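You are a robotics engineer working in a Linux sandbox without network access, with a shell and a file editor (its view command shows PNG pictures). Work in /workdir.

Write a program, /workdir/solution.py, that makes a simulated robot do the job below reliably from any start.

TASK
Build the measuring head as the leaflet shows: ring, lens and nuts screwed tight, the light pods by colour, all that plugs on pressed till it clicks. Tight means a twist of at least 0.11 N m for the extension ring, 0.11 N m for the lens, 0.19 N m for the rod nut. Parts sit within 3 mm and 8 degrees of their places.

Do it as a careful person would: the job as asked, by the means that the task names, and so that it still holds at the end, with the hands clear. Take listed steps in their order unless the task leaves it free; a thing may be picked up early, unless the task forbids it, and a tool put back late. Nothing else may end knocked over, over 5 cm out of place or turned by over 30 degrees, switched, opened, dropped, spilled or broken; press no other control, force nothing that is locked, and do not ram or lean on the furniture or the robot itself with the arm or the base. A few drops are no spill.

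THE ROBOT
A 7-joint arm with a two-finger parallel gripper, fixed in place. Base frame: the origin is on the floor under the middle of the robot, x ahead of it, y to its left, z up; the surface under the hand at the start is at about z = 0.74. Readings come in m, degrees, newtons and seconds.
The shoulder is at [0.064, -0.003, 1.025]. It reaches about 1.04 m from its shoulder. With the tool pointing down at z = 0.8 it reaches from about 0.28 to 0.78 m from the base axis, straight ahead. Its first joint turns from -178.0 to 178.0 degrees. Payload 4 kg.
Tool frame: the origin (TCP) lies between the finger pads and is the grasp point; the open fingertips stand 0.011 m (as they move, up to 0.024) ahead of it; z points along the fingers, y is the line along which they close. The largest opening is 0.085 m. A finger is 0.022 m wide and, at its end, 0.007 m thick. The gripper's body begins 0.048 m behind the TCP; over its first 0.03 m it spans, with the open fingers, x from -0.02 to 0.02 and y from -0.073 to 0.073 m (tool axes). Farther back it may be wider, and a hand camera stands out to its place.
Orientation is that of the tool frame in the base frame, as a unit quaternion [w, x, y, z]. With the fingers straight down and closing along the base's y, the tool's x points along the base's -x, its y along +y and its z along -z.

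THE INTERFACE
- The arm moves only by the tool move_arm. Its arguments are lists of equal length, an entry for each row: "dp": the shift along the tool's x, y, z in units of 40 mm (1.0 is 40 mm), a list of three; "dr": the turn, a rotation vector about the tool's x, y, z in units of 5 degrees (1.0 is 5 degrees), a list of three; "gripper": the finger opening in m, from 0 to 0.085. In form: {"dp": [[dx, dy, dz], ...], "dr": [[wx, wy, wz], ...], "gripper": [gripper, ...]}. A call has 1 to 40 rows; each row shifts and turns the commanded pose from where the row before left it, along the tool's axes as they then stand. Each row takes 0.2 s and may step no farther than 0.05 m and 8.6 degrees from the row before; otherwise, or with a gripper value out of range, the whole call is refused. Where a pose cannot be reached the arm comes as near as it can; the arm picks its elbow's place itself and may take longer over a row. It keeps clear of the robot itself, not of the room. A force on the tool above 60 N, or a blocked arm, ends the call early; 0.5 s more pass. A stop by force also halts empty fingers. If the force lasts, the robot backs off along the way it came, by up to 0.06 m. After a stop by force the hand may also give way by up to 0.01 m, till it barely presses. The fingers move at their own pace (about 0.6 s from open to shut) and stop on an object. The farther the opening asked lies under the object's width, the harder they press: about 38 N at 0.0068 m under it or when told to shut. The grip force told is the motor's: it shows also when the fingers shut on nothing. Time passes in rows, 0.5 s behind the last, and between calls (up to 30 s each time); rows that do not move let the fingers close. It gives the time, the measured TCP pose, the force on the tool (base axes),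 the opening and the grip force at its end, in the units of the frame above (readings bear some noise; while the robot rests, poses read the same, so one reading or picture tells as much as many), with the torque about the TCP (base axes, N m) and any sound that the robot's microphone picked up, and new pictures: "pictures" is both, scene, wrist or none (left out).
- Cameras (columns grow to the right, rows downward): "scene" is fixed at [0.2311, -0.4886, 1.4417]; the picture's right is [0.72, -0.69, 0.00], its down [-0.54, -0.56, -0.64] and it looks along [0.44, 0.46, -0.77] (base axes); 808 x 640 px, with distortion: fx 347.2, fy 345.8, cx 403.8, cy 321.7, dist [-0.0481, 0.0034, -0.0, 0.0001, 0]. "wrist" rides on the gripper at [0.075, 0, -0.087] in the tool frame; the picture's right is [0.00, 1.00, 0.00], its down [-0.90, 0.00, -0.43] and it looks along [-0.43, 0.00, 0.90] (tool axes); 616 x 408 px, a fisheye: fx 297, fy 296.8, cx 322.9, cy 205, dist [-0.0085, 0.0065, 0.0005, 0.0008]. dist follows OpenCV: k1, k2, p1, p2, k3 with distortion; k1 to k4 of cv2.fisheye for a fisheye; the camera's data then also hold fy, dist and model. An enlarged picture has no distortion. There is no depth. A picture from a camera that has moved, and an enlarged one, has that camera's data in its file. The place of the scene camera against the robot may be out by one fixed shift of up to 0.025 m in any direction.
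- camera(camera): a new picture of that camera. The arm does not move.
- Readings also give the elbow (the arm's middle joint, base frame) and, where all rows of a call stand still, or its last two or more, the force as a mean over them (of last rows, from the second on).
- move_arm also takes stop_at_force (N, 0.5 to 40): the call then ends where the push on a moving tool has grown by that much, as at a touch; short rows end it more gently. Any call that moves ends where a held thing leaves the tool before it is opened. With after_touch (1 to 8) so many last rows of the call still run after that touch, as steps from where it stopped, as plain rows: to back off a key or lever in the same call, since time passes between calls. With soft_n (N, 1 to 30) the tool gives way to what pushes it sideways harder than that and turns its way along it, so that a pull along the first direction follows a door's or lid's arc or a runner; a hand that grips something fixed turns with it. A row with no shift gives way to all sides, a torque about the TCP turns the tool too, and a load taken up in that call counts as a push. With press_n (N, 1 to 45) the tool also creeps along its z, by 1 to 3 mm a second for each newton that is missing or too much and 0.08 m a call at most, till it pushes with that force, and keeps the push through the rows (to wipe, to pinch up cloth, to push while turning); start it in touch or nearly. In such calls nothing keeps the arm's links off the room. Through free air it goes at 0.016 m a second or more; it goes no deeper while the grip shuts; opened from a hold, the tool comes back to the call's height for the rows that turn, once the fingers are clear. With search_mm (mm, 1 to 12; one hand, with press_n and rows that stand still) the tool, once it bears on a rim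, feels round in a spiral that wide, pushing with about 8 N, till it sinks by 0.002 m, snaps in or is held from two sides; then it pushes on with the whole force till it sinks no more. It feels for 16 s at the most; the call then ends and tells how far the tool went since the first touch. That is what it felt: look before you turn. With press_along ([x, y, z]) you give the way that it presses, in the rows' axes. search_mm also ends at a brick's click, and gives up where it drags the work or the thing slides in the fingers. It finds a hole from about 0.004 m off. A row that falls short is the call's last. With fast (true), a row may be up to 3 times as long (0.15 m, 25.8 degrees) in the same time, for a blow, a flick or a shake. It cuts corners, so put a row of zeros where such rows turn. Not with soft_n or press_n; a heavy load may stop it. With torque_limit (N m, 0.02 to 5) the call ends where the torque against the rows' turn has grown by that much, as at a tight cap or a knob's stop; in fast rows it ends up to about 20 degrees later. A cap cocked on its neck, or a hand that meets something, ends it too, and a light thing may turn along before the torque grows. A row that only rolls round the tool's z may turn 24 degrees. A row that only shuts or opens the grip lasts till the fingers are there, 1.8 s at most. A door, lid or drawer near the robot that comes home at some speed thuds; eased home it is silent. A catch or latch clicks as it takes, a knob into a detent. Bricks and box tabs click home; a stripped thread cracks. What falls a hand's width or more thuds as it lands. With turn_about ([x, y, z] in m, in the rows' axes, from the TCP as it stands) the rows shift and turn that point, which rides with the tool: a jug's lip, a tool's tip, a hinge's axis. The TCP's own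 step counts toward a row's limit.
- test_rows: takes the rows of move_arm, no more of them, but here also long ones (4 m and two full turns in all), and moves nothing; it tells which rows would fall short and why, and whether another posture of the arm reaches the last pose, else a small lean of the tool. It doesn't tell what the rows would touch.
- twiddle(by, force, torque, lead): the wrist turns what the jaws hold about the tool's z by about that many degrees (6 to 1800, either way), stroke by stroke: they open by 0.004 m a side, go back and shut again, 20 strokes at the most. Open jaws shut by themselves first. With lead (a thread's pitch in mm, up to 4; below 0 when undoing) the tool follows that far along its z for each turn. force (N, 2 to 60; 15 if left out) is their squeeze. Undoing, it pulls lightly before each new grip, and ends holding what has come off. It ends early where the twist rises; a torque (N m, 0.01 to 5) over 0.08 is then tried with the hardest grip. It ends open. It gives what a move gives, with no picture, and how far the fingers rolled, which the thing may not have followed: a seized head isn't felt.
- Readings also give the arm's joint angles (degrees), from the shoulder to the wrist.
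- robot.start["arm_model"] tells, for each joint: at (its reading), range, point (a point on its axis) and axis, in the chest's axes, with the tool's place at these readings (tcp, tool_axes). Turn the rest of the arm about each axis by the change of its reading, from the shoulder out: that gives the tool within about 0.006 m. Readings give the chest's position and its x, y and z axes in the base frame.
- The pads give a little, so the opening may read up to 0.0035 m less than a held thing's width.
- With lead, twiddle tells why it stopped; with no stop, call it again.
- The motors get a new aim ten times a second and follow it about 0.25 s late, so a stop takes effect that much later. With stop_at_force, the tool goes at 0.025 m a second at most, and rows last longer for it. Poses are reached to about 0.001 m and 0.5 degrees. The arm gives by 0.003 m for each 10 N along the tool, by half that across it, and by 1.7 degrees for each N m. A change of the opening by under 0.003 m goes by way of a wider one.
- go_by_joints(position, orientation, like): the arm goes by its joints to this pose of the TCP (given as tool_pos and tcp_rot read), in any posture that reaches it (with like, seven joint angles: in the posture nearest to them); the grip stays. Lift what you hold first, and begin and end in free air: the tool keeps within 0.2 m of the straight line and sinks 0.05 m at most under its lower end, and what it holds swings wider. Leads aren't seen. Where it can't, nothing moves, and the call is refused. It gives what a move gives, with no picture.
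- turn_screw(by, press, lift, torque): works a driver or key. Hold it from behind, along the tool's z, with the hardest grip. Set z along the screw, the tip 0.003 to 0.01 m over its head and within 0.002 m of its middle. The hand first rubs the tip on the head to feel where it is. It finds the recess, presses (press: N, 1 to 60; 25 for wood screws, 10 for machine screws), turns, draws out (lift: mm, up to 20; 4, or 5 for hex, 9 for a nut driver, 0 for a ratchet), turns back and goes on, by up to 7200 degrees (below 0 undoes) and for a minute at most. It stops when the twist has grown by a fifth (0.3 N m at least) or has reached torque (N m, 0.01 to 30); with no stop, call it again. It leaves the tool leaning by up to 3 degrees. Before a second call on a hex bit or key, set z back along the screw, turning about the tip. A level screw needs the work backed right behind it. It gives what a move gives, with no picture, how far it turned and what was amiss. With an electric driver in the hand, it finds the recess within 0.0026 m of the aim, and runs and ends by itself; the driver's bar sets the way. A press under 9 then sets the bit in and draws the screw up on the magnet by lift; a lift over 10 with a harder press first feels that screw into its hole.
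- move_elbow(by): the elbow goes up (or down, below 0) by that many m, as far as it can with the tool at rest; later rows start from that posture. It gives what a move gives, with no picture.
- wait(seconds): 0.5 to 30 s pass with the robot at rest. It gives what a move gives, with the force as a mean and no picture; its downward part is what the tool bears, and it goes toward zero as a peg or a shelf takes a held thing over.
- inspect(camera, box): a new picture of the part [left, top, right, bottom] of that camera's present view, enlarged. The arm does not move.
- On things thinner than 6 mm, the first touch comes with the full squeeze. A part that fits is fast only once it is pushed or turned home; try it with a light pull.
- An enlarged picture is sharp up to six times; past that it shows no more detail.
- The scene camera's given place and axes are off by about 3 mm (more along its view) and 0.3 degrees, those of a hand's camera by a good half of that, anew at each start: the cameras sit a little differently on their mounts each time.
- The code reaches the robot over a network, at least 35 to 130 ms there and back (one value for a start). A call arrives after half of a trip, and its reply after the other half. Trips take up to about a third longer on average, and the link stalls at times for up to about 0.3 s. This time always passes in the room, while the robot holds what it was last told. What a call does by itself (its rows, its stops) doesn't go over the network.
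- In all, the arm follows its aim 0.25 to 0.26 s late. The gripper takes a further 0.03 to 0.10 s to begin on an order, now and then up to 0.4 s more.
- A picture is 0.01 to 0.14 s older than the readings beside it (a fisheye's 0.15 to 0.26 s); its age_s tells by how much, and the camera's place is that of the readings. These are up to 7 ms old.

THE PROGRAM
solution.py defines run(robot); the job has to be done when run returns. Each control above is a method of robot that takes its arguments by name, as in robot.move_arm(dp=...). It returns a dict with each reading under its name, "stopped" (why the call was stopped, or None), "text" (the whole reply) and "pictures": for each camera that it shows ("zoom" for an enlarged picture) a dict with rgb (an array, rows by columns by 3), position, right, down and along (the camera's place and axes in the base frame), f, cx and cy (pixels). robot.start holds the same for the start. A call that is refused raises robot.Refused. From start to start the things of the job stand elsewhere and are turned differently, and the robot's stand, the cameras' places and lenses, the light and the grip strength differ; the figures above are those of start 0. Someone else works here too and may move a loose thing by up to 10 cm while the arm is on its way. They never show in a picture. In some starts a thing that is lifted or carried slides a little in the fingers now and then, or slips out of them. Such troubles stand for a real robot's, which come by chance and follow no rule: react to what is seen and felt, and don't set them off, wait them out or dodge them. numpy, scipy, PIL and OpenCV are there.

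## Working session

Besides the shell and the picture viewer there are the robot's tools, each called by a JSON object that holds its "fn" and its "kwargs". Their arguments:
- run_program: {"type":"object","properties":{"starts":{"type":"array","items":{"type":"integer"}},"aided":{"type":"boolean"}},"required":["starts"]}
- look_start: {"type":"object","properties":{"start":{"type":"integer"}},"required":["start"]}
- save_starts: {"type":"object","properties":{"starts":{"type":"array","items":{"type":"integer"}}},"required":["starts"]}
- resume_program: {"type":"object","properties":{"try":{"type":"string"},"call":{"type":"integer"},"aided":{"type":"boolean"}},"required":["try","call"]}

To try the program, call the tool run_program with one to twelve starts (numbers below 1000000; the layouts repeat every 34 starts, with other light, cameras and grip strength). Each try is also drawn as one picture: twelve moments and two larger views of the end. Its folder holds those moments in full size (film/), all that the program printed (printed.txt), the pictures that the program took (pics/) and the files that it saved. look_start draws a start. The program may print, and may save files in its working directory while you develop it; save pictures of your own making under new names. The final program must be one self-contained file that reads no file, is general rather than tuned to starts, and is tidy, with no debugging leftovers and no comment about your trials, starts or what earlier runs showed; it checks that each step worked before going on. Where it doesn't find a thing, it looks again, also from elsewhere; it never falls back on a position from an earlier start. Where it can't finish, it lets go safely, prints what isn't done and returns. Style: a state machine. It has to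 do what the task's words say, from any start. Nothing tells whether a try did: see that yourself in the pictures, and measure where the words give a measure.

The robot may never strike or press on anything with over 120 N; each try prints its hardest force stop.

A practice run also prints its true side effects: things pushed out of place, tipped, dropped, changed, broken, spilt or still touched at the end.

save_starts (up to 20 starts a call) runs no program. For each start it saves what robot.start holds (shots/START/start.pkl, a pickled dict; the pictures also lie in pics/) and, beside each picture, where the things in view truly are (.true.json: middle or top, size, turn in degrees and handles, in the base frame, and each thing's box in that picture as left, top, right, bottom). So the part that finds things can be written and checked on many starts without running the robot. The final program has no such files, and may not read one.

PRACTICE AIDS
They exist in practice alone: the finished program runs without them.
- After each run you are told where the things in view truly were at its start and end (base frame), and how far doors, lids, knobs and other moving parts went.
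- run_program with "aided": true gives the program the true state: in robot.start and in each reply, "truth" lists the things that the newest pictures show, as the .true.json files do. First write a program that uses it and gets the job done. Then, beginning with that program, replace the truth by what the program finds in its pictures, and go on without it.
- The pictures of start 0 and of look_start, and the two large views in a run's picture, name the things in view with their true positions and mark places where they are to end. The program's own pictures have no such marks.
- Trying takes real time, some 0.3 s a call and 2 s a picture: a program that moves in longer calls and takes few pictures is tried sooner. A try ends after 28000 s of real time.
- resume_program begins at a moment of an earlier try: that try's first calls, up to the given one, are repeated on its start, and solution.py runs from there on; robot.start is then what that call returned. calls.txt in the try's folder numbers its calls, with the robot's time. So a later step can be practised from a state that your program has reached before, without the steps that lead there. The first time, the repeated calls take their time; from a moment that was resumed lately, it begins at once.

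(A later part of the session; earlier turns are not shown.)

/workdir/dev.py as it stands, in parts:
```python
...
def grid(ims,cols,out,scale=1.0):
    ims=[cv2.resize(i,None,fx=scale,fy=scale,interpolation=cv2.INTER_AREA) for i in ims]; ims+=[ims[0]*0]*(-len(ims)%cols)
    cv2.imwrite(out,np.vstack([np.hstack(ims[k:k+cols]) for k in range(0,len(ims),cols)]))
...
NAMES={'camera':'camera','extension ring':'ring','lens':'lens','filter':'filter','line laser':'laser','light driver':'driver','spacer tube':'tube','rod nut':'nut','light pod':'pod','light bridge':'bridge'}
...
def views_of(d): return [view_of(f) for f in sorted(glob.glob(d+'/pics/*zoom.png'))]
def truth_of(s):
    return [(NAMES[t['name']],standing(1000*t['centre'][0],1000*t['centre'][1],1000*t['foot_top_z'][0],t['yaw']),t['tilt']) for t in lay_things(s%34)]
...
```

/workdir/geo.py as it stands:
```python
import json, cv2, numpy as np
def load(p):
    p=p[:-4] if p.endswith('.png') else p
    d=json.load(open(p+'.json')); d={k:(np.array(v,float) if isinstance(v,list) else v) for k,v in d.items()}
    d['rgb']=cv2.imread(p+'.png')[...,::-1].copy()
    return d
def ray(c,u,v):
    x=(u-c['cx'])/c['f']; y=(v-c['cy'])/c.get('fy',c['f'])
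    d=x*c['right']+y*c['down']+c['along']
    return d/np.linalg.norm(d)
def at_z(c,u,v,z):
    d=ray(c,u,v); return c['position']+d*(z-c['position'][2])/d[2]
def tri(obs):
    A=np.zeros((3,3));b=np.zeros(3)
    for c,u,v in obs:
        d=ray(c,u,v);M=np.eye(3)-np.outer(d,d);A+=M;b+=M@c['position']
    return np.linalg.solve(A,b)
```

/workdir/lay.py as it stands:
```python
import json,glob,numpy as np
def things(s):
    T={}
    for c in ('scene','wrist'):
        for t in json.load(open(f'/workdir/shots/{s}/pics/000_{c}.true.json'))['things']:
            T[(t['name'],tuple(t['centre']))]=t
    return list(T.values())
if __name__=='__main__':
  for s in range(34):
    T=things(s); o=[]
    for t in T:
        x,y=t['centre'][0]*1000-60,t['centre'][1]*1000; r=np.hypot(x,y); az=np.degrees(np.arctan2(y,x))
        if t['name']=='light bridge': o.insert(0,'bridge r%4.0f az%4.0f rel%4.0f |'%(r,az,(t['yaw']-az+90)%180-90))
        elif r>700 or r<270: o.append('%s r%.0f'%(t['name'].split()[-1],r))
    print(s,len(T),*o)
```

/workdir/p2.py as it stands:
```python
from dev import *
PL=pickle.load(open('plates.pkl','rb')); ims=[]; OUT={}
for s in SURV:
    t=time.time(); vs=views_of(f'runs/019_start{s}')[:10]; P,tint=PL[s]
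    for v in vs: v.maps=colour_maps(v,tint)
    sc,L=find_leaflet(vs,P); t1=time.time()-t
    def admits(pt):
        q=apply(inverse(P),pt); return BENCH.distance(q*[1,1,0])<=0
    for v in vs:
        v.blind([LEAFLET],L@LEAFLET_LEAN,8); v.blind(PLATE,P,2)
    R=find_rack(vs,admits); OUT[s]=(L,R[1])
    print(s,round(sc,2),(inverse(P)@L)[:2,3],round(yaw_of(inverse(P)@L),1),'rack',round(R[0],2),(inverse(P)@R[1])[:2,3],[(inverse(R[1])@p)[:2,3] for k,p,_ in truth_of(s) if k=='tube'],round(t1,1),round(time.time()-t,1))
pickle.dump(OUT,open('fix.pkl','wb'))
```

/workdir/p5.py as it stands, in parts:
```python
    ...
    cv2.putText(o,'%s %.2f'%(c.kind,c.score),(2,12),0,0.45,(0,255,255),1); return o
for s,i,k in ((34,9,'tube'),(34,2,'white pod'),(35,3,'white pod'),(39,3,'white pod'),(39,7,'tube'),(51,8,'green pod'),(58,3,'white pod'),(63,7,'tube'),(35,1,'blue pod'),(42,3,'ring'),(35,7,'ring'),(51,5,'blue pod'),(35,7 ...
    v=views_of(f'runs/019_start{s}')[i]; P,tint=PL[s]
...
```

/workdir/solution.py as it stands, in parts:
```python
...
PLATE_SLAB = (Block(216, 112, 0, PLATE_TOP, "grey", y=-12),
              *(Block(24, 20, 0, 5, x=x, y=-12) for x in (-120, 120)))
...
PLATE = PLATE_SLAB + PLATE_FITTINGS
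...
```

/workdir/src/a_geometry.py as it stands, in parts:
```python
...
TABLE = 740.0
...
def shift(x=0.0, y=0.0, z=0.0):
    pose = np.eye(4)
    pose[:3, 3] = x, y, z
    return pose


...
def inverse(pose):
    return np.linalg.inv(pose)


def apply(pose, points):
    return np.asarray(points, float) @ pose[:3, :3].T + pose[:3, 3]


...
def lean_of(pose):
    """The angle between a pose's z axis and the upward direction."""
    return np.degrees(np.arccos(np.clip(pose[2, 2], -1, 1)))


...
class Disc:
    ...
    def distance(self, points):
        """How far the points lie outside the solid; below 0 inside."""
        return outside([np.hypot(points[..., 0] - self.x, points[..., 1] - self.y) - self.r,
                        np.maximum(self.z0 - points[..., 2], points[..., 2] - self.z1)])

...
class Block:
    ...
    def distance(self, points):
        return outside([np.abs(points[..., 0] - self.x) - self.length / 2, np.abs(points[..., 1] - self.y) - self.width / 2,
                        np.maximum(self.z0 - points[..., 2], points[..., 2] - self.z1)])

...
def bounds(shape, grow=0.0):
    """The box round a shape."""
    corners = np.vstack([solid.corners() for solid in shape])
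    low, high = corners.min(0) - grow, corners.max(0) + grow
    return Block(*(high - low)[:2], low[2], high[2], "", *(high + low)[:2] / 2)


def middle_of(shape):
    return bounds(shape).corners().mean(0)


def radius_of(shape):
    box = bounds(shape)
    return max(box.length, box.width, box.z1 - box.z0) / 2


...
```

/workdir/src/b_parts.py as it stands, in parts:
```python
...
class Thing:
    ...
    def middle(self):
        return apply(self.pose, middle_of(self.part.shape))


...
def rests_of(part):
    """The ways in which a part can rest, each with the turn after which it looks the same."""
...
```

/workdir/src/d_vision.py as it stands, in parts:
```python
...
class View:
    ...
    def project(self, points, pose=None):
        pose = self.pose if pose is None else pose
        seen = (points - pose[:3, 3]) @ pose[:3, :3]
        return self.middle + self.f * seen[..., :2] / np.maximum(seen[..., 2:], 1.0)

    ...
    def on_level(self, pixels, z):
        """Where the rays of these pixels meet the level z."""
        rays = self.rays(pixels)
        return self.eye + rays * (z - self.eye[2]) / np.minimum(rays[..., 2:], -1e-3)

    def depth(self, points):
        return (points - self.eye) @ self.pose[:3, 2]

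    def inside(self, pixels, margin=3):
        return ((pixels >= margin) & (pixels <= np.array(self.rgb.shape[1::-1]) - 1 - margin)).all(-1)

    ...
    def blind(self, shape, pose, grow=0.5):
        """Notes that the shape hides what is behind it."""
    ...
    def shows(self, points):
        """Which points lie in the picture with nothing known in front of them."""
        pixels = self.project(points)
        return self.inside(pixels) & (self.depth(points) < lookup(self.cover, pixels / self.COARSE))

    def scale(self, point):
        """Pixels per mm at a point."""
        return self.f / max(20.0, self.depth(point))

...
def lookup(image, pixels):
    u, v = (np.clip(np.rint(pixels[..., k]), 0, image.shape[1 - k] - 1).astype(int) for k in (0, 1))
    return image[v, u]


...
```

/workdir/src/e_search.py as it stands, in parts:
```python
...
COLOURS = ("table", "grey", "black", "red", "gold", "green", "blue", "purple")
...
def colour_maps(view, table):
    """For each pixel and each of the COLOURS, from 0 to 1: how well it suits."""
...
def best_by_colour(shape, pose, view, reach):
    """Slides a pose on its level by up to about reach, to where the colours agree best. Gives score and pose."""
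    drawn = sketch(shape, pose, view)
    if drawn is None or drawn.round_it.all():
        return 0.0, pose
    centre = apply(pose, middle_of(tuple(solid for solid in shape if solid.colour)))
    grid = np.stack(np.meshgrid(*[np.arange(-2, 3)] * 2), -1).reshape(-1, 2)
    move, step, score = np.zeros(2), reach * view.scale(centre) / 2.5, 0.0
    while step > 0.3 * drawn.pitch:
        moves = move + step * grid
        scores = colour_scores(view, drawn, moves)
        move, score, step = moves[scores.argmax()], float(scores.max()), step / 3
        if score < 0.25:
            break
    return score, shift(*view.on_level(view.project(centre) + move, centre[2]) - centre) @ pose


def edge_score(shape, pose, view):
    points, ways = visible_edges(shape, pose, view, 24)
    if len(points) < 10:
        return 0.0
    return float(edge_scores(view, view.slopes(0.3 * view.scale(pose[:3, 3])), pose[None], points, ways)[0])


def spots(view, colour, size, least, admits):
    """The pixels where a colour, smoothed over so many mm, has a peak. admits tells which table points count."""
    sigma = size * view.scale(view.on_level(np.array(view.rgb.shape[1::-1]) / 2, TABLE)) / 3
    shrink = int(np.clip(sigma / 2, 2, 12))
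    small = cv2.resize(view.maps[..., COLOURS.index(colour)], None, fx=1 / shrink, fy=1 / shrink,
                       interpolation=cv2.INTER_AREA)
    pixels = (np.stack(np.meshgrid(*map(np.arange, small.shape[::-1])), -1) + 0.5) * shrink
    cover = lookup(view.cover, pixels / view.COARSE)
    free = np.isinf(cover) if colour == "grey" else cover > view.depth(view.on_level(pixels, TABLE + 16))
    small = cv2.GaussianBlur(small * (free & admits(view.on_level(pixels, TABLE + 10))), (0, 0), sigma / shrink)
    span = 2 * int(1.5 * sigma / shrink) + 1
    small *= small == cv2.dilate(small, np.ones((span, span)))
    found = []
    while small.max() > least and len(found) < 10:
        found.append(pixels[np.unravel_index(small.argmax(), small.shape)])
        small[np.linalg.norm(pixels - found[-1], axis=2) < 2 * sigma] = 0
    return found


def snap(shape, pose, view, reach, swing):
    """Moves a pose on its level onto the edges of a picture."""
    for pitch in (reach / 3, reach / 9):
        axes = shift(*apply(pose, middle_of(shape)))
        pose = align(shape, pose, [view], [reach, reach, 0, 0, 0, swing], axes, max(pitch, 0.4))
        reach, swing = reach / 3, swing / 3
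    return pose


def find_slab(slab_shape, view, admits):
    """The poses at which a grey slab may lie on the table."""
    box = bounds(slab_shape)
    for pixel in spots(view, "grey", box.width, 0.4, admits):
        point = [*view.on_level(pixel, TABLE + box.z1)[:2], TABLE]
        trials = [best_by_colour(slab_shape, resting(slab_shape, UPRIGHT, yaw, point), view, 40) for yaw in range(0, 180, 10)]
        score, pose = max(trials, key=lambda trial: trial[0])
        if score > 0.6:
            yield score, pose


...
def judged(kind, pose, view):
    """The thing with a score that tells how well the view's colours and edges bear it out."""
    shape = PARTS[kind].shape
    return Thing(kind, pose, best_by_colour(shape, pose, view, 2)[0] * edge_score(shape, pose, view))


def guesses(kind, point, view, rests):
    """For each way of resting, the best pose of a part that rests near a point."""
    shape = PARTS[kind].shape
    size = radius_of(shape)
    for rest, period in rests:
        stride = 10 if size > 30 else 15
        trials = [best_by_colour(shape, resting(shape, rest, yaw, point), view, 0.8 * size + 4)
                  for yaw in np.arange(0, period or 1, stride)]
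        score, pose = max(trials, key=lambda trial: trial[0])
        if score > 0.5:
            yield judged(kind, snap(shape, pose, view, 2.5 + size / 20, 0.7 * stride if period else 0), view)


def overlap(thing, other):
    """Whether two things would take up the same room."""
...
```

View /workdir/v/a.png

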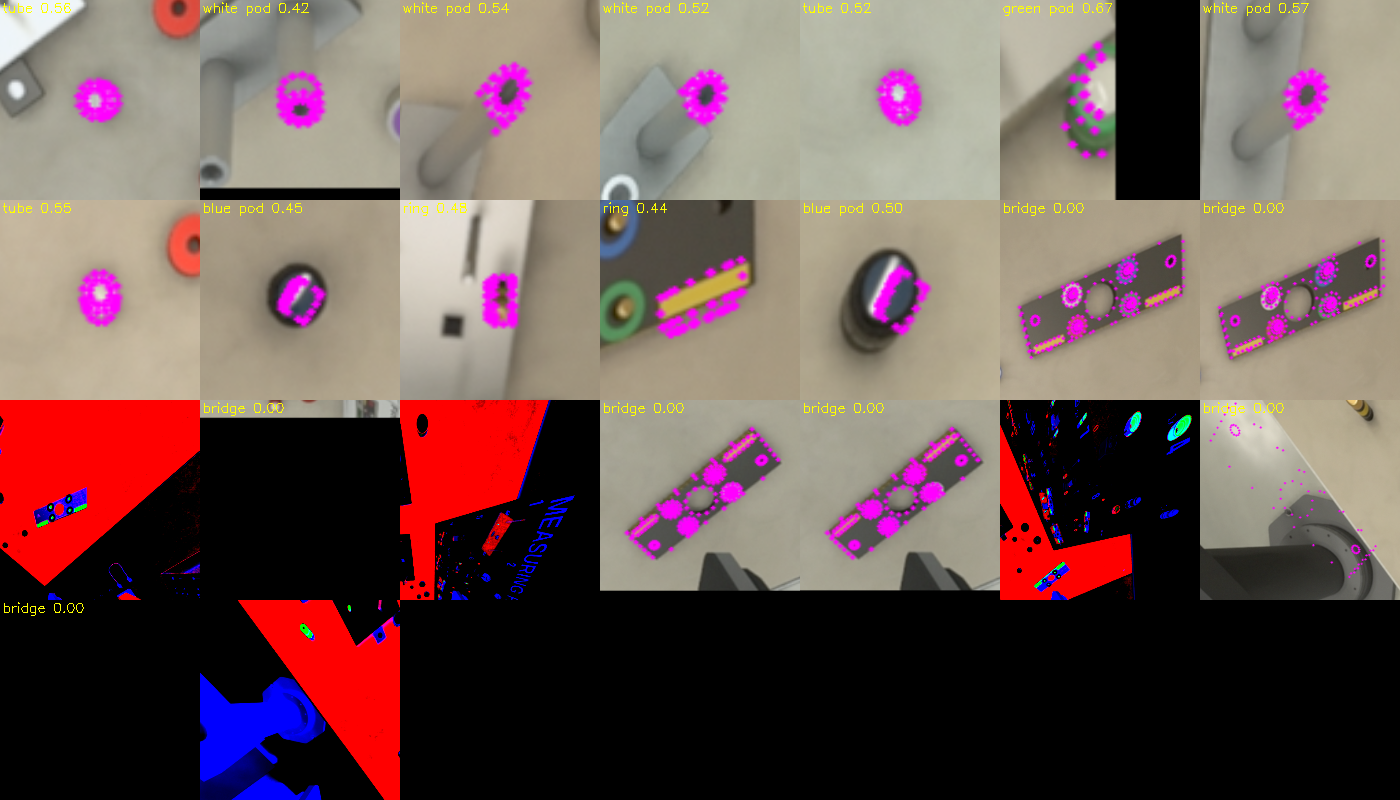

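```bash
cd /workdir; python - <<'E'
p='src/e_search.py'; s=open(p).read()
a=s.index('def spots('); b=s.index('def snap(')
s=s[:a]+'''def spots(view, colour, size, least, admits):
    """The pixels where a colour, smoothed over so many mm, has a peak. admits tells which pixels count."""
    sigma = size * view.scale(view.on_level(np.array(view.rgb.shape[1::-1]) / 2, TABLE)) / 3
    shrink = int(np.clip(sigma / 2, 3, 12))
    small = cv2.resize(view.maps[..., COLOURS.index(colour)], None, fx=1 / shrink, fy=1 / shrink,
                       interpolation=cv2.INTER_AREA)
    pixels = (np.stack(np.meshgrid(*map(np.arange, small.shape[::-1])), -1) + 0.5) * shrink
    small = cv2.GaussianBlur(small * admits(pixels), (0, 0), sigma / shrink)
    span = 2 * int(1.5 * sigma / shrink) + 1
    small *= small == cv2.dilate(small, np.ones((span, span)))
    found = []
    while small.max() > least and len(found) < 8:
        found.append(pixels[np.unravel_index(small.argmax(), small.shape)])
        small[np.linalg.norm(pixels - found[-1], axis=2) < 2 * sigma] = 0
    return found


'''+s[b:]
s=s.replace('''    box = bounds(slab_shape)
    for pixel in spots(view, "grey", box.width, 0.4, admits):
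''','''    box = bounds(slab_shape)
    for pixel in spots(view, "grey", box.width, 0.4, lambda pixels: view.open_to(pixels, TABLE, admits)):
''')
s=s.replace("move, step, score = np.zeros(2), reach * view.scale(centre) / 2.5, 0.0","move, step, score = np.zeros(2), max(reach * view.scale(centre) / 2.5, 0.31 * drawn.pitch), 0.0")
open(p,'w').write(s)
p='src/d_vision.py'; s=open(p).read()
s=s.replace('''    def scale(self, point):''','''    def open_to(self, pixels, z, admits):
        """Which pixels look freely at admitted points of the level z."""
        points = self.on_level(pixels, z)
        return admits(points) & (self.depth(points) < lookup(self.cover, pixels / self.COARSE))

    def scale(self, point):''')
open(p,'w').write(s)
E
cat > src/g_bench.py <<'E'


# ---------------------------------------------------------------- what is known of the bench

def over(top, pose, points):
    """How far the points lie outside the outline of a flat top; below 0 inside."""
    return replace(top, z0=-np.inf, z1=np.inf).distance(apply(inverse(pose), points))


class Bench:
    """Where the fixtures and the parts are."""
    SEARCH_ORDER = ("bridge", "camera", "lens", "filter", "driver", "nut", "ring", "laser", "red pod", "green pod",
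                    "blue pod", "tube", "white pod")

    def __init__(self, plate, tint):
        self.plate, self.tint = plate, tint
        self.leaflet = self.rack = self.held = None
        self.loose, self.mounted = [], []

    def fixtures(self):
        known = [(PLATE, self.plate), (RACK, self.rack), *((t.part.shape, t.pose) for t in self.mounted)]
        if self.leaflet is not None:
            known.append(((LEAFLET,), self.leaflet @ LEAFLET_LEAN))
        return [(shape, pose) for shape, pose in known if pose is not None]

    def supports(self):
        """The flat tops that parts can rest on, from the highest down, each with its pose."""
        tops = [(t.part.body, t.pose) for t in self.mounted if t.kind == "bridge"]
        tops += [(PLATE_SLAB[0], self.plate), (RACK_SLAB[0], self.rack), (BENCH, self.plate)]
        return [(top, pose) for top, pose in tops if pose is not None]

    def admits(self, points):
        return over(BENCH, self.plate, points) < -12

    def missing(self):
        """The kinds of which not all parts are accounted for."""
        kinds = [t.kind for t in self.loose + self.mounted + [self.held] if t]
        return [kind for kind, part in PARTS.items() if kinds.count(kind) < part.count]

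    def prepare(self, view):
        view.maps = colour_maps(view, self.tint)
        for shape, pose in self.fixtures():
            view.blind(shape, pose, 6.0 if LEAFLET in shape else 0.5)
        if self.held:
            view.blind(self.held.part.shape, self.held.pose, 2.0)
        return view

    def footholds(self, kind, view):
        """The points on the supports near which the view has the colour of this kind."""
        part = PARTS[kind]
        supports = self.supports()[-1 if part.key == "grey" or kind == "bridge" else 0:]

        def admits(pixels):
            return np.any([view.open_to(pixels, pose[2, 3] + top.z1 + 4, lambda points: over(top, pose, points) < margin)
                           for top, pose in supports for margin in [-12 if top is BENCH else 3]], 0)

        for pixel in spots(view, part.key, bounds(part.shape).width, 0.2, admits):
            for top, pose in supports:
                level = pose[2, 3] + top.z1
                point = np.array([*view.on_level(pixel, level + min(middle_of(part.shape)[2], 20))[:2], level])
                if over(top, pose, point) < 8:
                    yield point
                if over(top, pose, point) < -8:
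                    break

    def racked_tubes(self, view):
        shape = PARTS["tube"].shape
        for x in RACK_PINS if self.rack is not None else ():
            pose = self.rack @ shift(x, 0, RACK_SLAB[0].z1)
            if view.shows(apply(pose, [[0, 0, 25.0], [0, 0, 70.0]])).all():
                pose = snap(shape, pose, view, 7, 0)
                yield Thing("tube", pose, edge_score(shape, pose, view))

    def search(self, views):
        """Looks for the missing parts in these views: first for plain upright ones, then for all."""
        for least, count in ((0.42, 1), (0.25, 4)):
            for kind in self.SEARCH_ORDER:
                if kind == "tube" and count == 1:
                    self.adopt([thing for view in views for thing in self.racked_tubes(view)], least, views)
                elif kind in self.missing():
                    self.adopt([thing for view in views for point in self.footholds(kind, view)
                                for thing in guesses(kind, point, view, rests_of(PARTS[kind])[:count])], least, views)

    def adopt(self, things, least, views):
        """Takes the best of these things, as far as they are missing and have room."""
        for thing in sorted(things, key=lambda thing: -thing.score):
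            if (thing.score > least and thing.kind in self.missing() and self.admits(thing.middle)
                    and not any(overlap(thing, other) for other in self.loose + self.mounted)):
                self.loose.append(thing)
                for view in views:
                    view.blind(thing.part.shape, thing.pose, 2.5)
E
python - <<'E'
p='/workdir/src/e_search.py'; s=open(p).read()
s=s.replace('''        if score > 0.5:
            yield judged(kind, snap(shape, pose, view, 2.5 + size / 20, 0.7 * stride if period else 0), view)
''','''        if score > 0.5:
            thing = judged(kind, snap(shape, pose, view, 2.5 + size / 20, 0.7 * stride if period else 0), view)
            yield thing if rest is UPRIGHT else replace(thing, score=0.92 * thing.score)
''')
open(p,'w').write(s)
E
cat > p4.py <<'E'
from dev import *
PL=pickle.load(open('plates.pkl','rb')); FX=pickle.load(open('fix.pkl','rb')); R={}
for s in [int(a) for a in sys.argv[1:]]:
    vs=views_of(f'runs/019_start{s}')[:10]; P,tint=PL[s]; t=time.time()
    b=Bench(P,tint); b.leaflet,b.rack=FX[s]; C=[]
    for v in vs: b.prepare(v)
    t1=time.time()-t
    rt=[(round(c.score,2),round((inverse(b.rack)@c.pose)[0,3])) for v in vs for c in b.racked_tubes(v)]
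    b.search(vs); T=lay_things(s%34)
    def err(c): return min([np.linalg.norm(c.middle-1000*np.array(t['centre'])) for t in T if NAMES[t['name']]==c.kind.split()[-1]]+[999])
    print(s,round(t1,1),round(time.time()-t,1),'missing',b.missing(),'|',*['%s %.2f %.0f%s,'%(c.kind,c.score,err(c),'' if lean_of(c.pose)<1 else ' L%d'%lean_of(c.pose)) for c in b.loose])
    print('   ',sorted(rt,key=lambda t:t[1]),flush=True)
E
export OMP_NUM_THREADS=1; (timeout 550 python p4.py 34 35 39 42 45 48 > o1.txt & timeout 550 python p4.py 51 55 58 63 65 > o2.txt; wait); cat o1.txt o2.txt
```

```text
34 1.2 10.1 missing [] | bridge 0.57 3, camera 0.58 3, lens 0.63 3, filter 0.72 4, driver 0.58 3, nut 0.66 2, nut 0.65 2, ring 0.59 3, laser 0.65 3, laser 0.59 2, red pod 0.59 3, green pod 0.66 3, blue pod 0.63 3, tube 0.85 3, tube 0.72 3, white pod 0.56 4,
    [(0.15, -69), (0.2, -65), (0.16, -60), (0.23, -18), (0.31, -18), (0.55, 19), (0.85, 19), (0.83, 19), (0.51, 65), (0.72, 65), (0.52, 66), (0.7, 66)]
35 1.1 9.7 missing [] | bridge 0.58 3, camera 0.62 2, lens 0.64 2, filter 0.52 3, driver 0.57 3, nut 0.68 2, nut 0.64 1, ring 0.60 2, laser 0.58 2, laser 0.56 2, red pod 0.60 1, green pod 0.63 2, blue pod 0.64 2, tube 0.59 2, tube 0.54 3, white pod 0.49 1,
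    [(0.13, -71), (0.14, -17), (0.59, 21), (0.48, 23), (0.54, 67), (0.46, 68)]
39 1.1 11.7 missing [] | bridge 0.66 4, camera 0.60 4, lens 0.66 5, filter 0.71 3, driver 0.47 4, nut 0.63 6, nut 0.62 5, ring 0.59 3, laser 0.63 4, red pod 0.67 5, green pod 0.65 5, blue pod 0.70 6, tube 0.69 4, tube 0.63 4, white pod 0.58 5, laser 0.47 3 L89,
    [(0.27, -66), (0.3, -66), (0.2, -27), (0.09, -26), (0.28, -26), (0.05, -21), (0.57, 23), (0.56, 23), (0.69, 25), (0.52, 69), (0.63, 72)]
42 1.0 10.5 missing [] | bridge 0.58 2, camera 0.60 2, lens 0.63 1, filter 0.64 2, nut 0.58 2, nut 0.55 2, ring 0.53 2, laser 0.53 2, laser 0.52 2, red pod 0.54 3, green pod 0.69 3, blue pod 0.68 3, tube 0.72 2, tube 0.71 1, white pod 0.53 109, driver 0.41 1,
    [(0.24, -66), (0.21, -65), (0.12, -27), (0.07, -25), (0.25, -24), (0.27, -24), (0.51, 20), (0.51, 21), (0.67, 22), (0.71, 23), (0.45, 67), (0.44, 67), (0.7, 68), (0.72, 69)]
45 1.1 8.8 missing [] | bridge 0.65 2, camera 0.61 2, lens 0.63 2, filter 0.71 1, driver 0.68 1, nut 0.65 1, nut 0.62 1, ring 0.59 0, laser 0.63 0, laser 0.54 3, red pod 0.65 1, green pod 0.66 1, blue pod 0.64 2, tube 0.49 4, tube 0.47 3, white pod 0.60 2,
    [(0.1, -70), (0.09, -70), (0.09, -25), (0.09, -25), (0.49, 20), (0.47, 20), (0.47, 67)]
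48 1.0 11.1 missing [] | bridge 0.61 3, camera 0.63 1, lens 0.61 2, filter 0.59 1, driver 0.53 3, nut 0.63 1, nut 0.62 2, ring 0.52 1, laser 0.60 2, laser 0.46 1, red pod 0.62 1, green pod 0.60 2, blue pod 0.61 1, tube 0.53 1, tube 0.50 0, white pod 0.52 1,
    [(0.11, -66), (0.1, -62), (0.11, -28), (0.14, -21), (0.5, 20), (0.48, 22), (0.53, 67)]
51 1.3 9.3 missing ['blue pod'] | bridge 0.60 2, camera 0.58 2, lens 0.62 1, filter 0.57 2, driver 0.55 1, nut 0.62 2, nut 0.61 3, ring 0.55 1, laser 0.60 3, laser 0.51 2, red pod 0.51 1, green pod 0.67 187, tube 0.51 1, tube 0.51 1, white pod 0.46 1,
    [(0.13, -74), (0.15, -73), (0.19, -32), (0.17, -27), (0.51, 21), (0.51, 67)]
55 1.0 12.0 missing [] | bridge 0.65 3, camera 0.67 3, lens 0.64 3, filter 0.59 3, driver 0.52 1, nut 0.66 2, nut 0.65 3, ring 0.59 2, laser 0.64 4, red pod 0.64 2, green pod 0.66 2, blue pod 0.74 3, tube 0.55 2, tube 0.54 2, white pod 0.58 4, laser 0.40 3 L89,
    [(0.12, -76), (0.11, -76), (0.11, -23), (0.15, -23), (0.54, 23), (0.55, 69)]
58 1.1 14.3 missing [] | bridge 0.62 1, camera 0.56 2, lens 0.64 2, filter 0.69 1, driver 0.59 2, nut 0.72 2, nut 0.65 2, ring 0.56 1, laser 0.65 1, red pod 0.65 3, green pod 0.68 3, blue pod 0.71 2, tube 0.59 1, tube 0.59 1, white pod 0.54 1, laser 0.46 1 L89,
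    [(0.14, -70), (0.13, -27), (0.59, 22), (0.5, 23), (0.59, 68), (0.48, 69)]
63 1.1 9.8 missing [] | bridge 0.60 2, camera 0.59 2, lens 0.66 2, filter 0.62 2, driver 0.60 1, nut 0.71 3, nut 0.62 2, ring 0.54 2, laser 0.61 2, laser 0.55 3, red pod 0.63 1, green pod 0.60 2, blue pod 0.69 3, tube 0.65 2, tube 0.52 2, white pod 0.59 3,
    [(0.26, -76), (0.08, -74), (0.14, -26), (0.07, -24), (0.52, 23), (0.65, 25), (0.51, 69), (0.52, 71)]
65 0.9 6.9 missing [] | bridge 0.60 3, camera 0.57 2, lens 0.59 1, filter 0.63 3, driver 0.63 2, nut 0.64 3, nut 0.56 3, ring 0.61 6, laser 0.64 2, laser 0.63 2, red pod 0.61 3, green pod 0.64 2, blue pod 0.65 3, tube 0.76 2, tube 0.73 3, white pod 0.52 332,
    [(0.2, -73), (0.12, -72), (0.13, -72), (0.17, -72), (0.12, -32), (0.1, -30), (0.13, -21), (0.11, -13), (0.73, 21), (0.69, 21), (0.76, 22), (0.71, 22), (0.68, 67), (0.68, 68), (0.73, 69)]
```

```bash
cd /workdir; cat > p5.py <<'E'
from dev import *
PL=pickle.load(open('plates.pkl','rb')); FX=pickle.load(open('fix.pkl','rb')); ims=[]
def crop(v,c,R=70):
    im=v.rgb[...,::-1].copy(); u=v.project(c.middle); k=max(R,1.3*radius_of(c.part.shape)*v.scale(c.middle))
    M=np.array([[100/k,0,100-u[0]*100/k],[0,100/k,100-u[1]*100/k]]); o=cv2.warpAffine(im,M,(200,200))
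    cv2.putText(o,'%s %.2f'%(c.kind,judged(c.kind,c.pose,v).score),(2,12),0,0.45,(0,255,255),1); return o
for s in (42,65,51):
    vs=views_of(f'runs/019_start{s}')[:10]; P,tint=PL[s]
    b=Bench(P,tint); b.leaflet,b.rack=FX[s]
    for v in vs: b.prepare(v)
    b.search(vs)
    for v in vs: v.cover[:]=np.inf
    L=[t for t in b.loose if t.kind=='white pod'] if s!=51 else [Thing('blue pod',p) for n,p,_ in truth_of(s) if n=='pod']
    for c in L:
        print(s,(inverse(P)@c.pose)[:3,3])
        ims+=[crop(v,c,50) for v in vs if v.shows(c.middle[None])[0] and v.depth(c.middle)>50][:3]
grid(ims,7,'v/a.png')
E
timeout 500 python p5.py
```

```text
42 [118.   -12.95   0.  ]
65 [-121.78  -11.28    0.  ]
51 [296.25  75.02   0.  ]
51 [402.44 -91.61   0.  ]
51 [341.17   4.6    0.  ]
```

View /workdir/v/a.png

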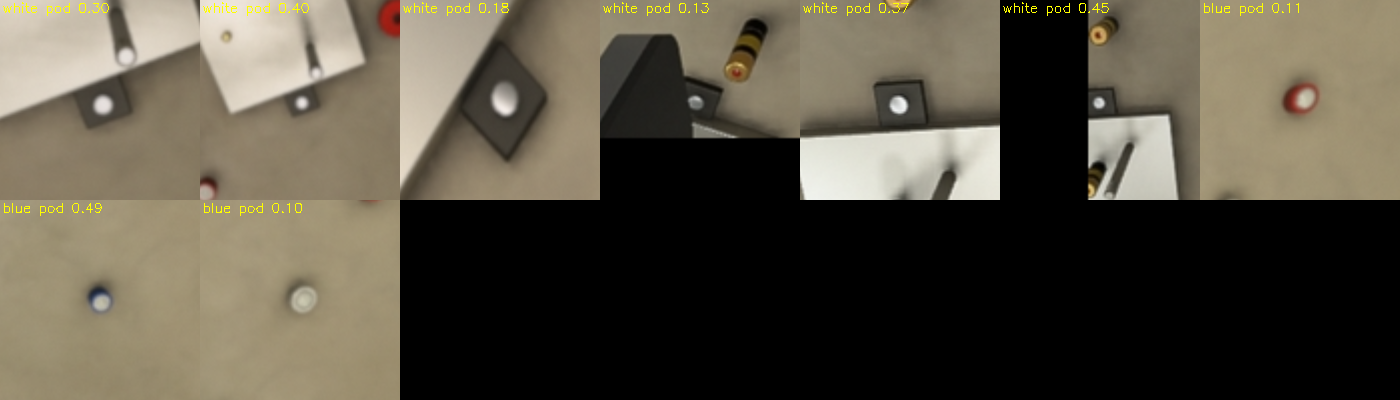

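```bash
cd /workdir
for r in 011 012 013 014 018; do echo == $r; grep -E "^press|^stop|^touch|^push" runs/${r}_start2/log.txt | cut -c1-210 | head -24; done; grep -h -o "'stopped': '[^']*'" runs/*/log.txt | sort | uniq -c; grep -h -o "'heard': '[^']*'" runs/*/log.txt | sort | uniq -c; cat runs/018_start2/printed.txt | tail -20 | cut -c1-300
```

```text
== 011
== 012
== 013
press t 36.8 [ 488.8 -197.4  787.8] lean 0.5 F [-0.4 -0.5  2.8] T [0.0, -0.01, -0.03] w 36.0 37.3 {'mean force': [-0.36, -0.03, 0.55], "joints allow a turn about the tool's z of": [250.0, -200.0]}
press t 38.0 [ 488.8 -197.4  787.8] lean 0.5 F [-0.1  0.9  2.2] T [-0.03, 0.0, -0.03] w 36.0 37.0 {'mean force': [-0.54, 0.01, 2.61], "joints allow a turn about the tool's z of": [250.0, -200.0]}
press t 39.2 [ 488.9 -197.4  787.8] lean 0.2 F [-1.8  1.7  6.9] T [0.01, 0.0, 0.0] w 36.0 37.6 {'mean force': [-1.14, 0.49, 5.45], "joints allow a turn about the tool's z of": [250.0, -200.0]}
press t 40.4 [ 489.  -197.5  787.8] lean 0.2 F [-2.   1.1  8.9] T [0.01, -0.05, -0.02] w 36.0 37.5 {'mean force': [-2.13, 0.81, 7.98], "joints allow a turn about the tool's z of": [250.0, -200.0]}
press t 41.5 [ 489.1 -197.5  787.7] lean 0.3 F [-3.9  1.4 15.2] T [0.02, -0.03, -0.03] w 36.0 36.8 {'mean force': [-3.8, 1.51, 13.81], "joints allow a turn about the tool's z of": [250.0, -200.0]}
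press t 42.7 [ 490.4 -198.4  780.7] lean 0.2 F [-4.9  1.9 24. ] T [0.13, 0.2, 0.0] w 36.0 37.2 {'mean force': [-1.8, 0.5, 15.25], "joints allow a turn about the tool's z of": [250.0, -200.0], 'heard': 'snap'}
== 014
press t 74.4 [ 489.2 -197.6  810.6] lean 0.1 F [-0.8 -0.8  5. ] T [0.05, 0.05, 0.05] w 30.8 37.5 {'mean force': [-0.11, -0.46, 2.5]}
press t 75.7 [ 489.2 -197.5  810.6] lean 0.1 F [ 0.2 -1.1  5.7] T [0.03, 0.05, -0.01] w 30.8 37.0 {'mean force': [0.02, -1.34, 4.84]}
stopped: the twist at the wrist rose to the torque asked for
== 018
press4 over seat 14.5 t 545.0 [ 490.2 -205.9  860.4] lean 25.1 F [-0.5 -0.1 -2.9] T [-0.05, -0.04, 0.0] w 58.1 37.7 {'mean force': [-0.02, -0.36, -2.58], 'stops so far': '7, the hardest at 82 N'}
press4 over seat 7.6 t 546.4 [ 490.1 -206.4  853.5] lean 25.1 F [ 1.   0.4 -3.6] T [-0.04, 0.03, 0.0] w 58.1 37.8 {'mean force': [0.18, -0.02, -2.6], 'stops so far': '7, the hardest at 82 N'}
press8 over seat -0.3 t 547.8 [ 490.4 -206.3  845.6] lean 25.2 F [-1.9  0.7  7.7] T [0.03, 0.07, 0.04] w 58.1 37.4 {'mean force': [-0.84, -0.02, 1.48], 'stops so far': '7, the hardest at 82 N'}
press8 over seat -0.3 t 549.1 [ 490.1 -206.3  845.6] lean 25.2 F [-0.4  1.9  5.7] T [0.0, -0.01, -0.03] w 58.1 36.9 {'mean force': [-0.85, 0.77, 6.05], 'stops so far': '7, the hardest at 82 N'}
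press5 over seat 6.9 t 579.3 [ 497.5 -116.2  866.5] lean 0.3 F [-1.1  1.4  5.6] T [0.03, 0.04, -0.01] w 25.1 37.7 {'mean force': [-1.26, 0.52, 2.83], 'stops so far': '7, the hardest at 82 N'}
press5 over seat 6.9 t 580.7 [ 497.5 -116.2  866.5] lean 0.2 F [-1.3  0.7  3.4] T [-0.02, 0.0, -0.06] w 25.1 38.2 {'mean force': [-1.41, 0.31, 4.63], 'stops so far': '7, the hardest at 82 N'}
press5 over seat 7.1 t 777.8 [ 497.5 -280.1  866.4] lean 0.0 F [-1.8  0.9  5.2] T [0.04, 0.09, -0.02] w 25.1 38.3 {'mean force': [-0.65, 0.34, 3.09], 'stops so far': '7, the hardest at 82 N'}
press5 over seat 7.1 t 779.2 [ 497.5 -280.1  866.4] lean 0.1 F [-0.3  1.7  6.1] T [0.09, 0.03, -0.03] w 25.1 37.7 {'mean force': [-1.46, 0.73, 4.99], 'stops so far': '7, the hardest at 82 N'}
press3 over seat 4.6 t 976.4 [ 472.5 -164.7  864. ] lean 0.3 F [-0.2  0.4  0. ] T [-0.03, 0.0, 0.0] w 17.9 38.0 {'mean force': [-0.16, -0.26, -0.22], 'stops so far': '7, the hardest at 82 N'}
press3 over seat 0.6 t 977.8 [ 472.7 -164.9  860. ] lean 0.3 F [-0.3  0.9  2.1] T [0.01, 0.02, 0.0] w 17.9 37.8 {'mean force': [-0.3, -0.09, 0.84], 'stops so far': '7, the hardest at 82 N'}
press8 over seat -0.3 t 979.2 [ 472.3 -165.2  859.1] lean 0.3 F [-1.9  0.7  8. ] T [0.07, 0.06, 0.0] w 17.9 37.1 {'mean force': [-1.83, 0.09, 6.59], 'heard': 'snap', 'stops so far': '7, the hardest at 82 N'}
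press15 over seat -0.3 t 980.6 [ 472.3 -165.2  859.1] lean 0.3 F [-4.7  1.8 17.2] T [0.08, 0.09, 0.04] w 17.9 37.7 {'mean force': [-3.82, 1.03, 14.51], 'stops so far': '7, the hardest at 82 N'}
press3 over seat 5.1 t 1010.1 [ 473.3 -230.3  864.2] lean 0.1 F [-0.1 -0.5  1.2] T [-0.03, 0.0, 0.03] w 17.8 37.7 {'mean force': [-0.12, 0.08, 0.3], 'stops so far': '7, the hardest at 82 N'}
press3 over seat 4.8 t 1011.5 [ 473.1 -230.4  863.9] lean 0.2 F [ 0.1 -2.2  1.8] T [-0.08, -0.01, -0.02] w 17.8 37.7 {'mean force': [0.36, -1.39, 2.3], 'stops so far': '7, the hardest at 82 N'}
press8 over seat 0.7 t 1012.9 [ 472.9 -230.7  859.8] lean 0.2 F [ 0.8 -3.4  1. ] T [-0.12, -0.04, 0.01] w 17.8 37.7 {'mean force': [0.24, -2.27, 4.11], 'stops so far': '7, the hardest at 82 N'}
press15 over seat -1.0 t 1014.2 [ 473.2 -231.3  858.1] lean 0.3 F [-2.4 -1.  15.9] T [0.03, 0.1, 0.02] w 17.8 38.0 {'mean force': [-1.4, -1.29, 12.16], 'heard': 'snap', 'stops so far': '7, the hardest at 82 N'}
      4 'stopped': 'the twist at the wrist rose to the torque asked for'
      5 'heard': 'snap'
```

```bash
cd /workdir; python - <<'E'
import pickle,numpy as np
from lay import things
for s in range(34):
    d=pickle.load(open(f'shots/{s}/start.pkl','rb')); T=things(s)
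    az=[np.degrees(np.arctan2(t['centre'][1],t['centre'][0]-0.06)) for t in T]; r=[1000*np.hypot(t['centre'][1],t['centre'][0]-0.06) for t in T]
    print(s,d['tool_pos'],d['tcp_rot'],d['joint angles'],'az %.0f..%.0f r %.0f..%.0f'%(min(az),max(az),min(r),max(r)))
E
cat runs/019_start59/printed.txt | cut -c1-600; cat runs/019_start59/log.txt; head -3 runs/019_start5[158]/log.txt
```

```text
0 [0.3167, 0.3333, 1.0719] [0.0, 0.0, 1.0, 0.0] [52.5, 15.2, 0.3, 83.8, -0.1, 81.0, 127.9] az -41..41 r 309..687
1 [0.1893, 0.419, 1.0231] [0.0, 0.0, 1.0, 0.0] [72.4, 19.0, -0.4, 87.6, 0.1, 73.4, 107.2] az 3..87 r 399..779
2 [0.4003, -0.2264, 1.1004] [0.0, 0.0, 1.0, 0.0] [-14.4, 13.3, 25.5, 82.2, -5.7, 85.8, -140.2] az -58..17 r 241..812
3 [0.5265, -0.09, 1.0214] [0.0, 0.0, 1.0, 0.0] [16.8, 27.6, 44.5, 81.7, -19.3, 78.5, -151.8] az -50..38 r 363..758
4 [0.5089, 0.0048, 1.0298] [0.0, 0.001, 1.0, 0.0] [-38.4, 35.1, -68.0, 83.2, 32.4, 83.3, 150.4] az -56..24 r 336..738
5 [0.2525, 0.3844, 1.0659] [0.0, 0.0, 1.0, 0.0] [60.9, 16.7, -3.2, 83.0, 0.9, 80.3, 115.9] az -4..90 r 385..786
6 [0.1674, 0.4311, 1.088] [0.0, 0.0, 1.0, 0.0] [76.2, 18.2, 0.5, 76.8, -0.2, 85.1, 104.3] az -1..78 r 403..731
7 [0.2294, 0.298, 1.1144] [0.0, 0.0, 1.0, 0.0] [59.1, 4.0, -1.1, 89.7, 0.1, 86.2, 119.8] az 2..86 r 373..773
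8 [0.3207, 0.3296, 1.0786] [0.0, 0.0, 1.0, 0.0] [52.1, 15.0, 0.8, 82.9, -0.2, 82.1, 128.7] az -6..85 r 339..821
9 [0.4259, 0.1728, 1.0787] [0.0, 0.0, 1.0, 0.0] [1.4, 15.5, -31.7, 84.8, 8.2, 82.0, 146.7] az -3..64 r 383..810
10 [0.2867, 0.3238, 1.0366] [0.0, 0.0, 1.0, 0.0] [54.8, 12.9, 0.0, 93.6, 0.0, 73.5, 125.2] az -10..86 r 399..713
11 [0.3664, 0.278, 1.0396] [0.0, 0.0, 1.0, 0.0] [36.4, 15.5, -7.5, 89.7, 2.1, 74.9, 135.9] az 2..70 r 394..882
12 [0.4175, 0.3401, 1.0768] [0.0, 0.0, 1.0, 0.0] [43.9, 25.3, 0.9, 68.2, -0.4, 86.6, 136.9] az -7..75 r 433..763
13 [0.17, 0.3356, 1.1048] [0.0, 0.0, 1.0, 0.0] [71.6, 5.5, -0.1, 89.9, 0.0, 84.6, 108.4] az 13..73 r 411..771
14 [0.3753, -0.0302, 1.1278] [0.0, 0.0, 1.0, 0.0] [104.7, -32.8, 67.6, 92.7, 30.5, 99.5, 144.8] az 7..79 r 440..866
15 [0.4576, 0.047, 1.1128] [0.0, 0.0, 1.0, 0.0] [-41.3, 33.2, -86.4, 79.3, 33.4, 96.9, 140.2] az 7..83 r 423..790
16 [0.393, 0.2388, 1.1289] [0.0, 0.0, 1.0, 0.0] [25.1, 13.8, -14.1, 75.8, 3.3, 90.8, 141.3] az -2..65 r 414..805
17 [0.4319, 0.1036, 1.1302] [0.0, 0.0, 1.0, 0.0] [-30.1, 20.1, -66.6, 78.7, 18.5, 92.9, 145.8] az -40..41 r 437..877
18 [0.4698, -0.2731, 1.0474] [0.0, 0.0, 1.0, 0.0] [-14.2, 27.2, 32.7, 74.0, -14.4, 82.8, -134.2] az -59..35 r 298..774
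19 [0.147, 0.3462, 1.0926] [0.0, 0.0, 1.0, 0.0] [75.6, 6.2, 0.0, 91.3, 0.0, 82.5, 104.4] az -10..80 r 352..779
20 [0.4202, 0.187, 1.0249] [0.0, 0.0, 1.0, 0.0] [-1.1, 18.8, -38.5, 92.3, 12.1, 73.1, 140.6] az -4..72 r 416..823
21 [0.46, 0.0025, 1.0748] [0.0, 0.0, 1.0, 0.0] [-48.4, 40.1, -93.1, 85.6, 40.3, 95.4, 138.8] az -4..74 r 436..831
22 [0.1448, 0.4364, 1.0534] [0.0, 0.0, 1.0, 0.0] [75.5, 19.0, -4.8, 82.0, 1.6, 79.0, 99.7] az 4..70 r 446..855
23 [0.5002, -0.1198, 1.0264] [0.0, 0.0, 1.0, 0.0] [15.5, 25.3, 47.4, 84.9, -18.8, 78.0, -146.9] az -4..79 r 318..761
24 [0.2078, 0.4103, 1.0477] [0.0, 0.0, 1.0, 0.0] [68.4, 17.9, -2.3, 84.5, 0.7, 77.6, 109.3] az -7..70 r 432..726
25 [0.4601, -0.0072, 1.1158] [0.001, 0.0, 1.0, 0.0] [126.7, -39.6, 80.0, 82.0, 40.1, 102.5, 140.7] az 9..77 r 436..811
26 [0.4408, 0.1372, 1.0221] [0.0, 0.0, 1.0, 0.0] [-16.2, 21.7, -50.3, 92.7, 17.3, 73.8, 143.1] az 7..91 r 473..779
27 [0.451, 0.0902, 1.1273] [0.0, 0.0, 1.0, 0.0] [-31.9, 25.1, -71.8, 76.6, 23.8, 94.7, 143.9] az -9..82 r 333..681
28 [0.3936, -0.2375, 1.1141] [0.0, 0.0, 1.0, 0.0] [-16.3, 13.4, 25.7, 79.6, -5.8, 88.3, -138.4] az -46..39 r 327..720
29 [0.0653, 0.3707, 1.094] [0.0, 0.0, 1.0, 0.0] [87.7, 8.0, -1.5, 88.9, 0.2, 83.1, 90.8] az -9..87 r 384..710
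30 [0.1157, 0.4213, 1.1157] [0.0, 0.0, 1.0, 0.0] [83.3, 15.2, 1.5, 75.8, -0.4, 89.0, 98.1] az 4..83 r 421..732
31 [0.4501, 0.0935, 1.0897] [0.0, 0.0, 1.0, 0.0] [-31.2, 24.4, -68.0, 83.0, 22.6, 87.5, 144.1] az -56..41 r 292..844
32 [0.4604, 0.1187, 1.1224] [0.0, 0.0, 1.0, 0.0] [-20.5, 22.7, -57.6, 74.6, 19.0, 92.7, 145.9] az -16..73 r 366..698
33 [0.4746, 0.2646, 1.0326] [0.0, 0.0, 1.0, 0.0] [20.3, 27.4, -19.9, 74.8, 9.2, 79.3, 140.1] az -10..82 r 368..780
Traceback (most recent call last):
  File "solution.py", line 569, in run
    arm.unfold(pose(azimuth(arm.pose[:3,3]),420,1110)); log(arm.reply['joint angles'],arm.reply['time'])
    ~~~~~~~~~~^^^^^^^^^^^^^^^^^^^^^^^^^^^^^^^^^^^^^^^^
  File "solution.py", line 539, in unfold
    self.note(self.robot.go_by_joints(position=(goal[:3, 3] / 1000).tolist(),
              ~~~~~~~~~~~~~~~~~~~~~~~^^^^^^^^^^^^^^^^^^^^^^^^^^^^^^^^^^^^^^^^
Refused: it found no way there; nothing moved
==> runs/019_start51/log.txt <==
[-22.5, 14.7, -3.7, 77.6, 0.9, 87.7, 89.2] 13.5
84 [61.0, 34.0, -37.5, 63.5, 19.8, 88.6, 75.9] 19.5
56 [35.9, 32.3, -30.5, 64.1, 15.6, 87.4, 79.1] 22.0

==> runs/019_start55/log.txt <==
[39.5, 14.6, -2.3, 77.7, 0.7, 87.6, 89.7] 4.2
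84 [71.1, 30.5, -15.9, 63.9, 7.7, 86.5, 84.6] 7.0
56 [46.8, 30.0, -9.0, 63.9, 4.2, 86.3, 87.2] 9.5

==> runs/019_start58/log.txt <==
[32.5, 14.7, -3.6, 77.6, 0.8, 87.7, 89.3] 4.5
84 [69.7, 30.9, -19.3, 64.2, 10.0, 86.6, 82.8] 7.5
56 [46.5, 30.0, -10.0, 64.0, 5.2, 86.3, 86.5] 10.2
```

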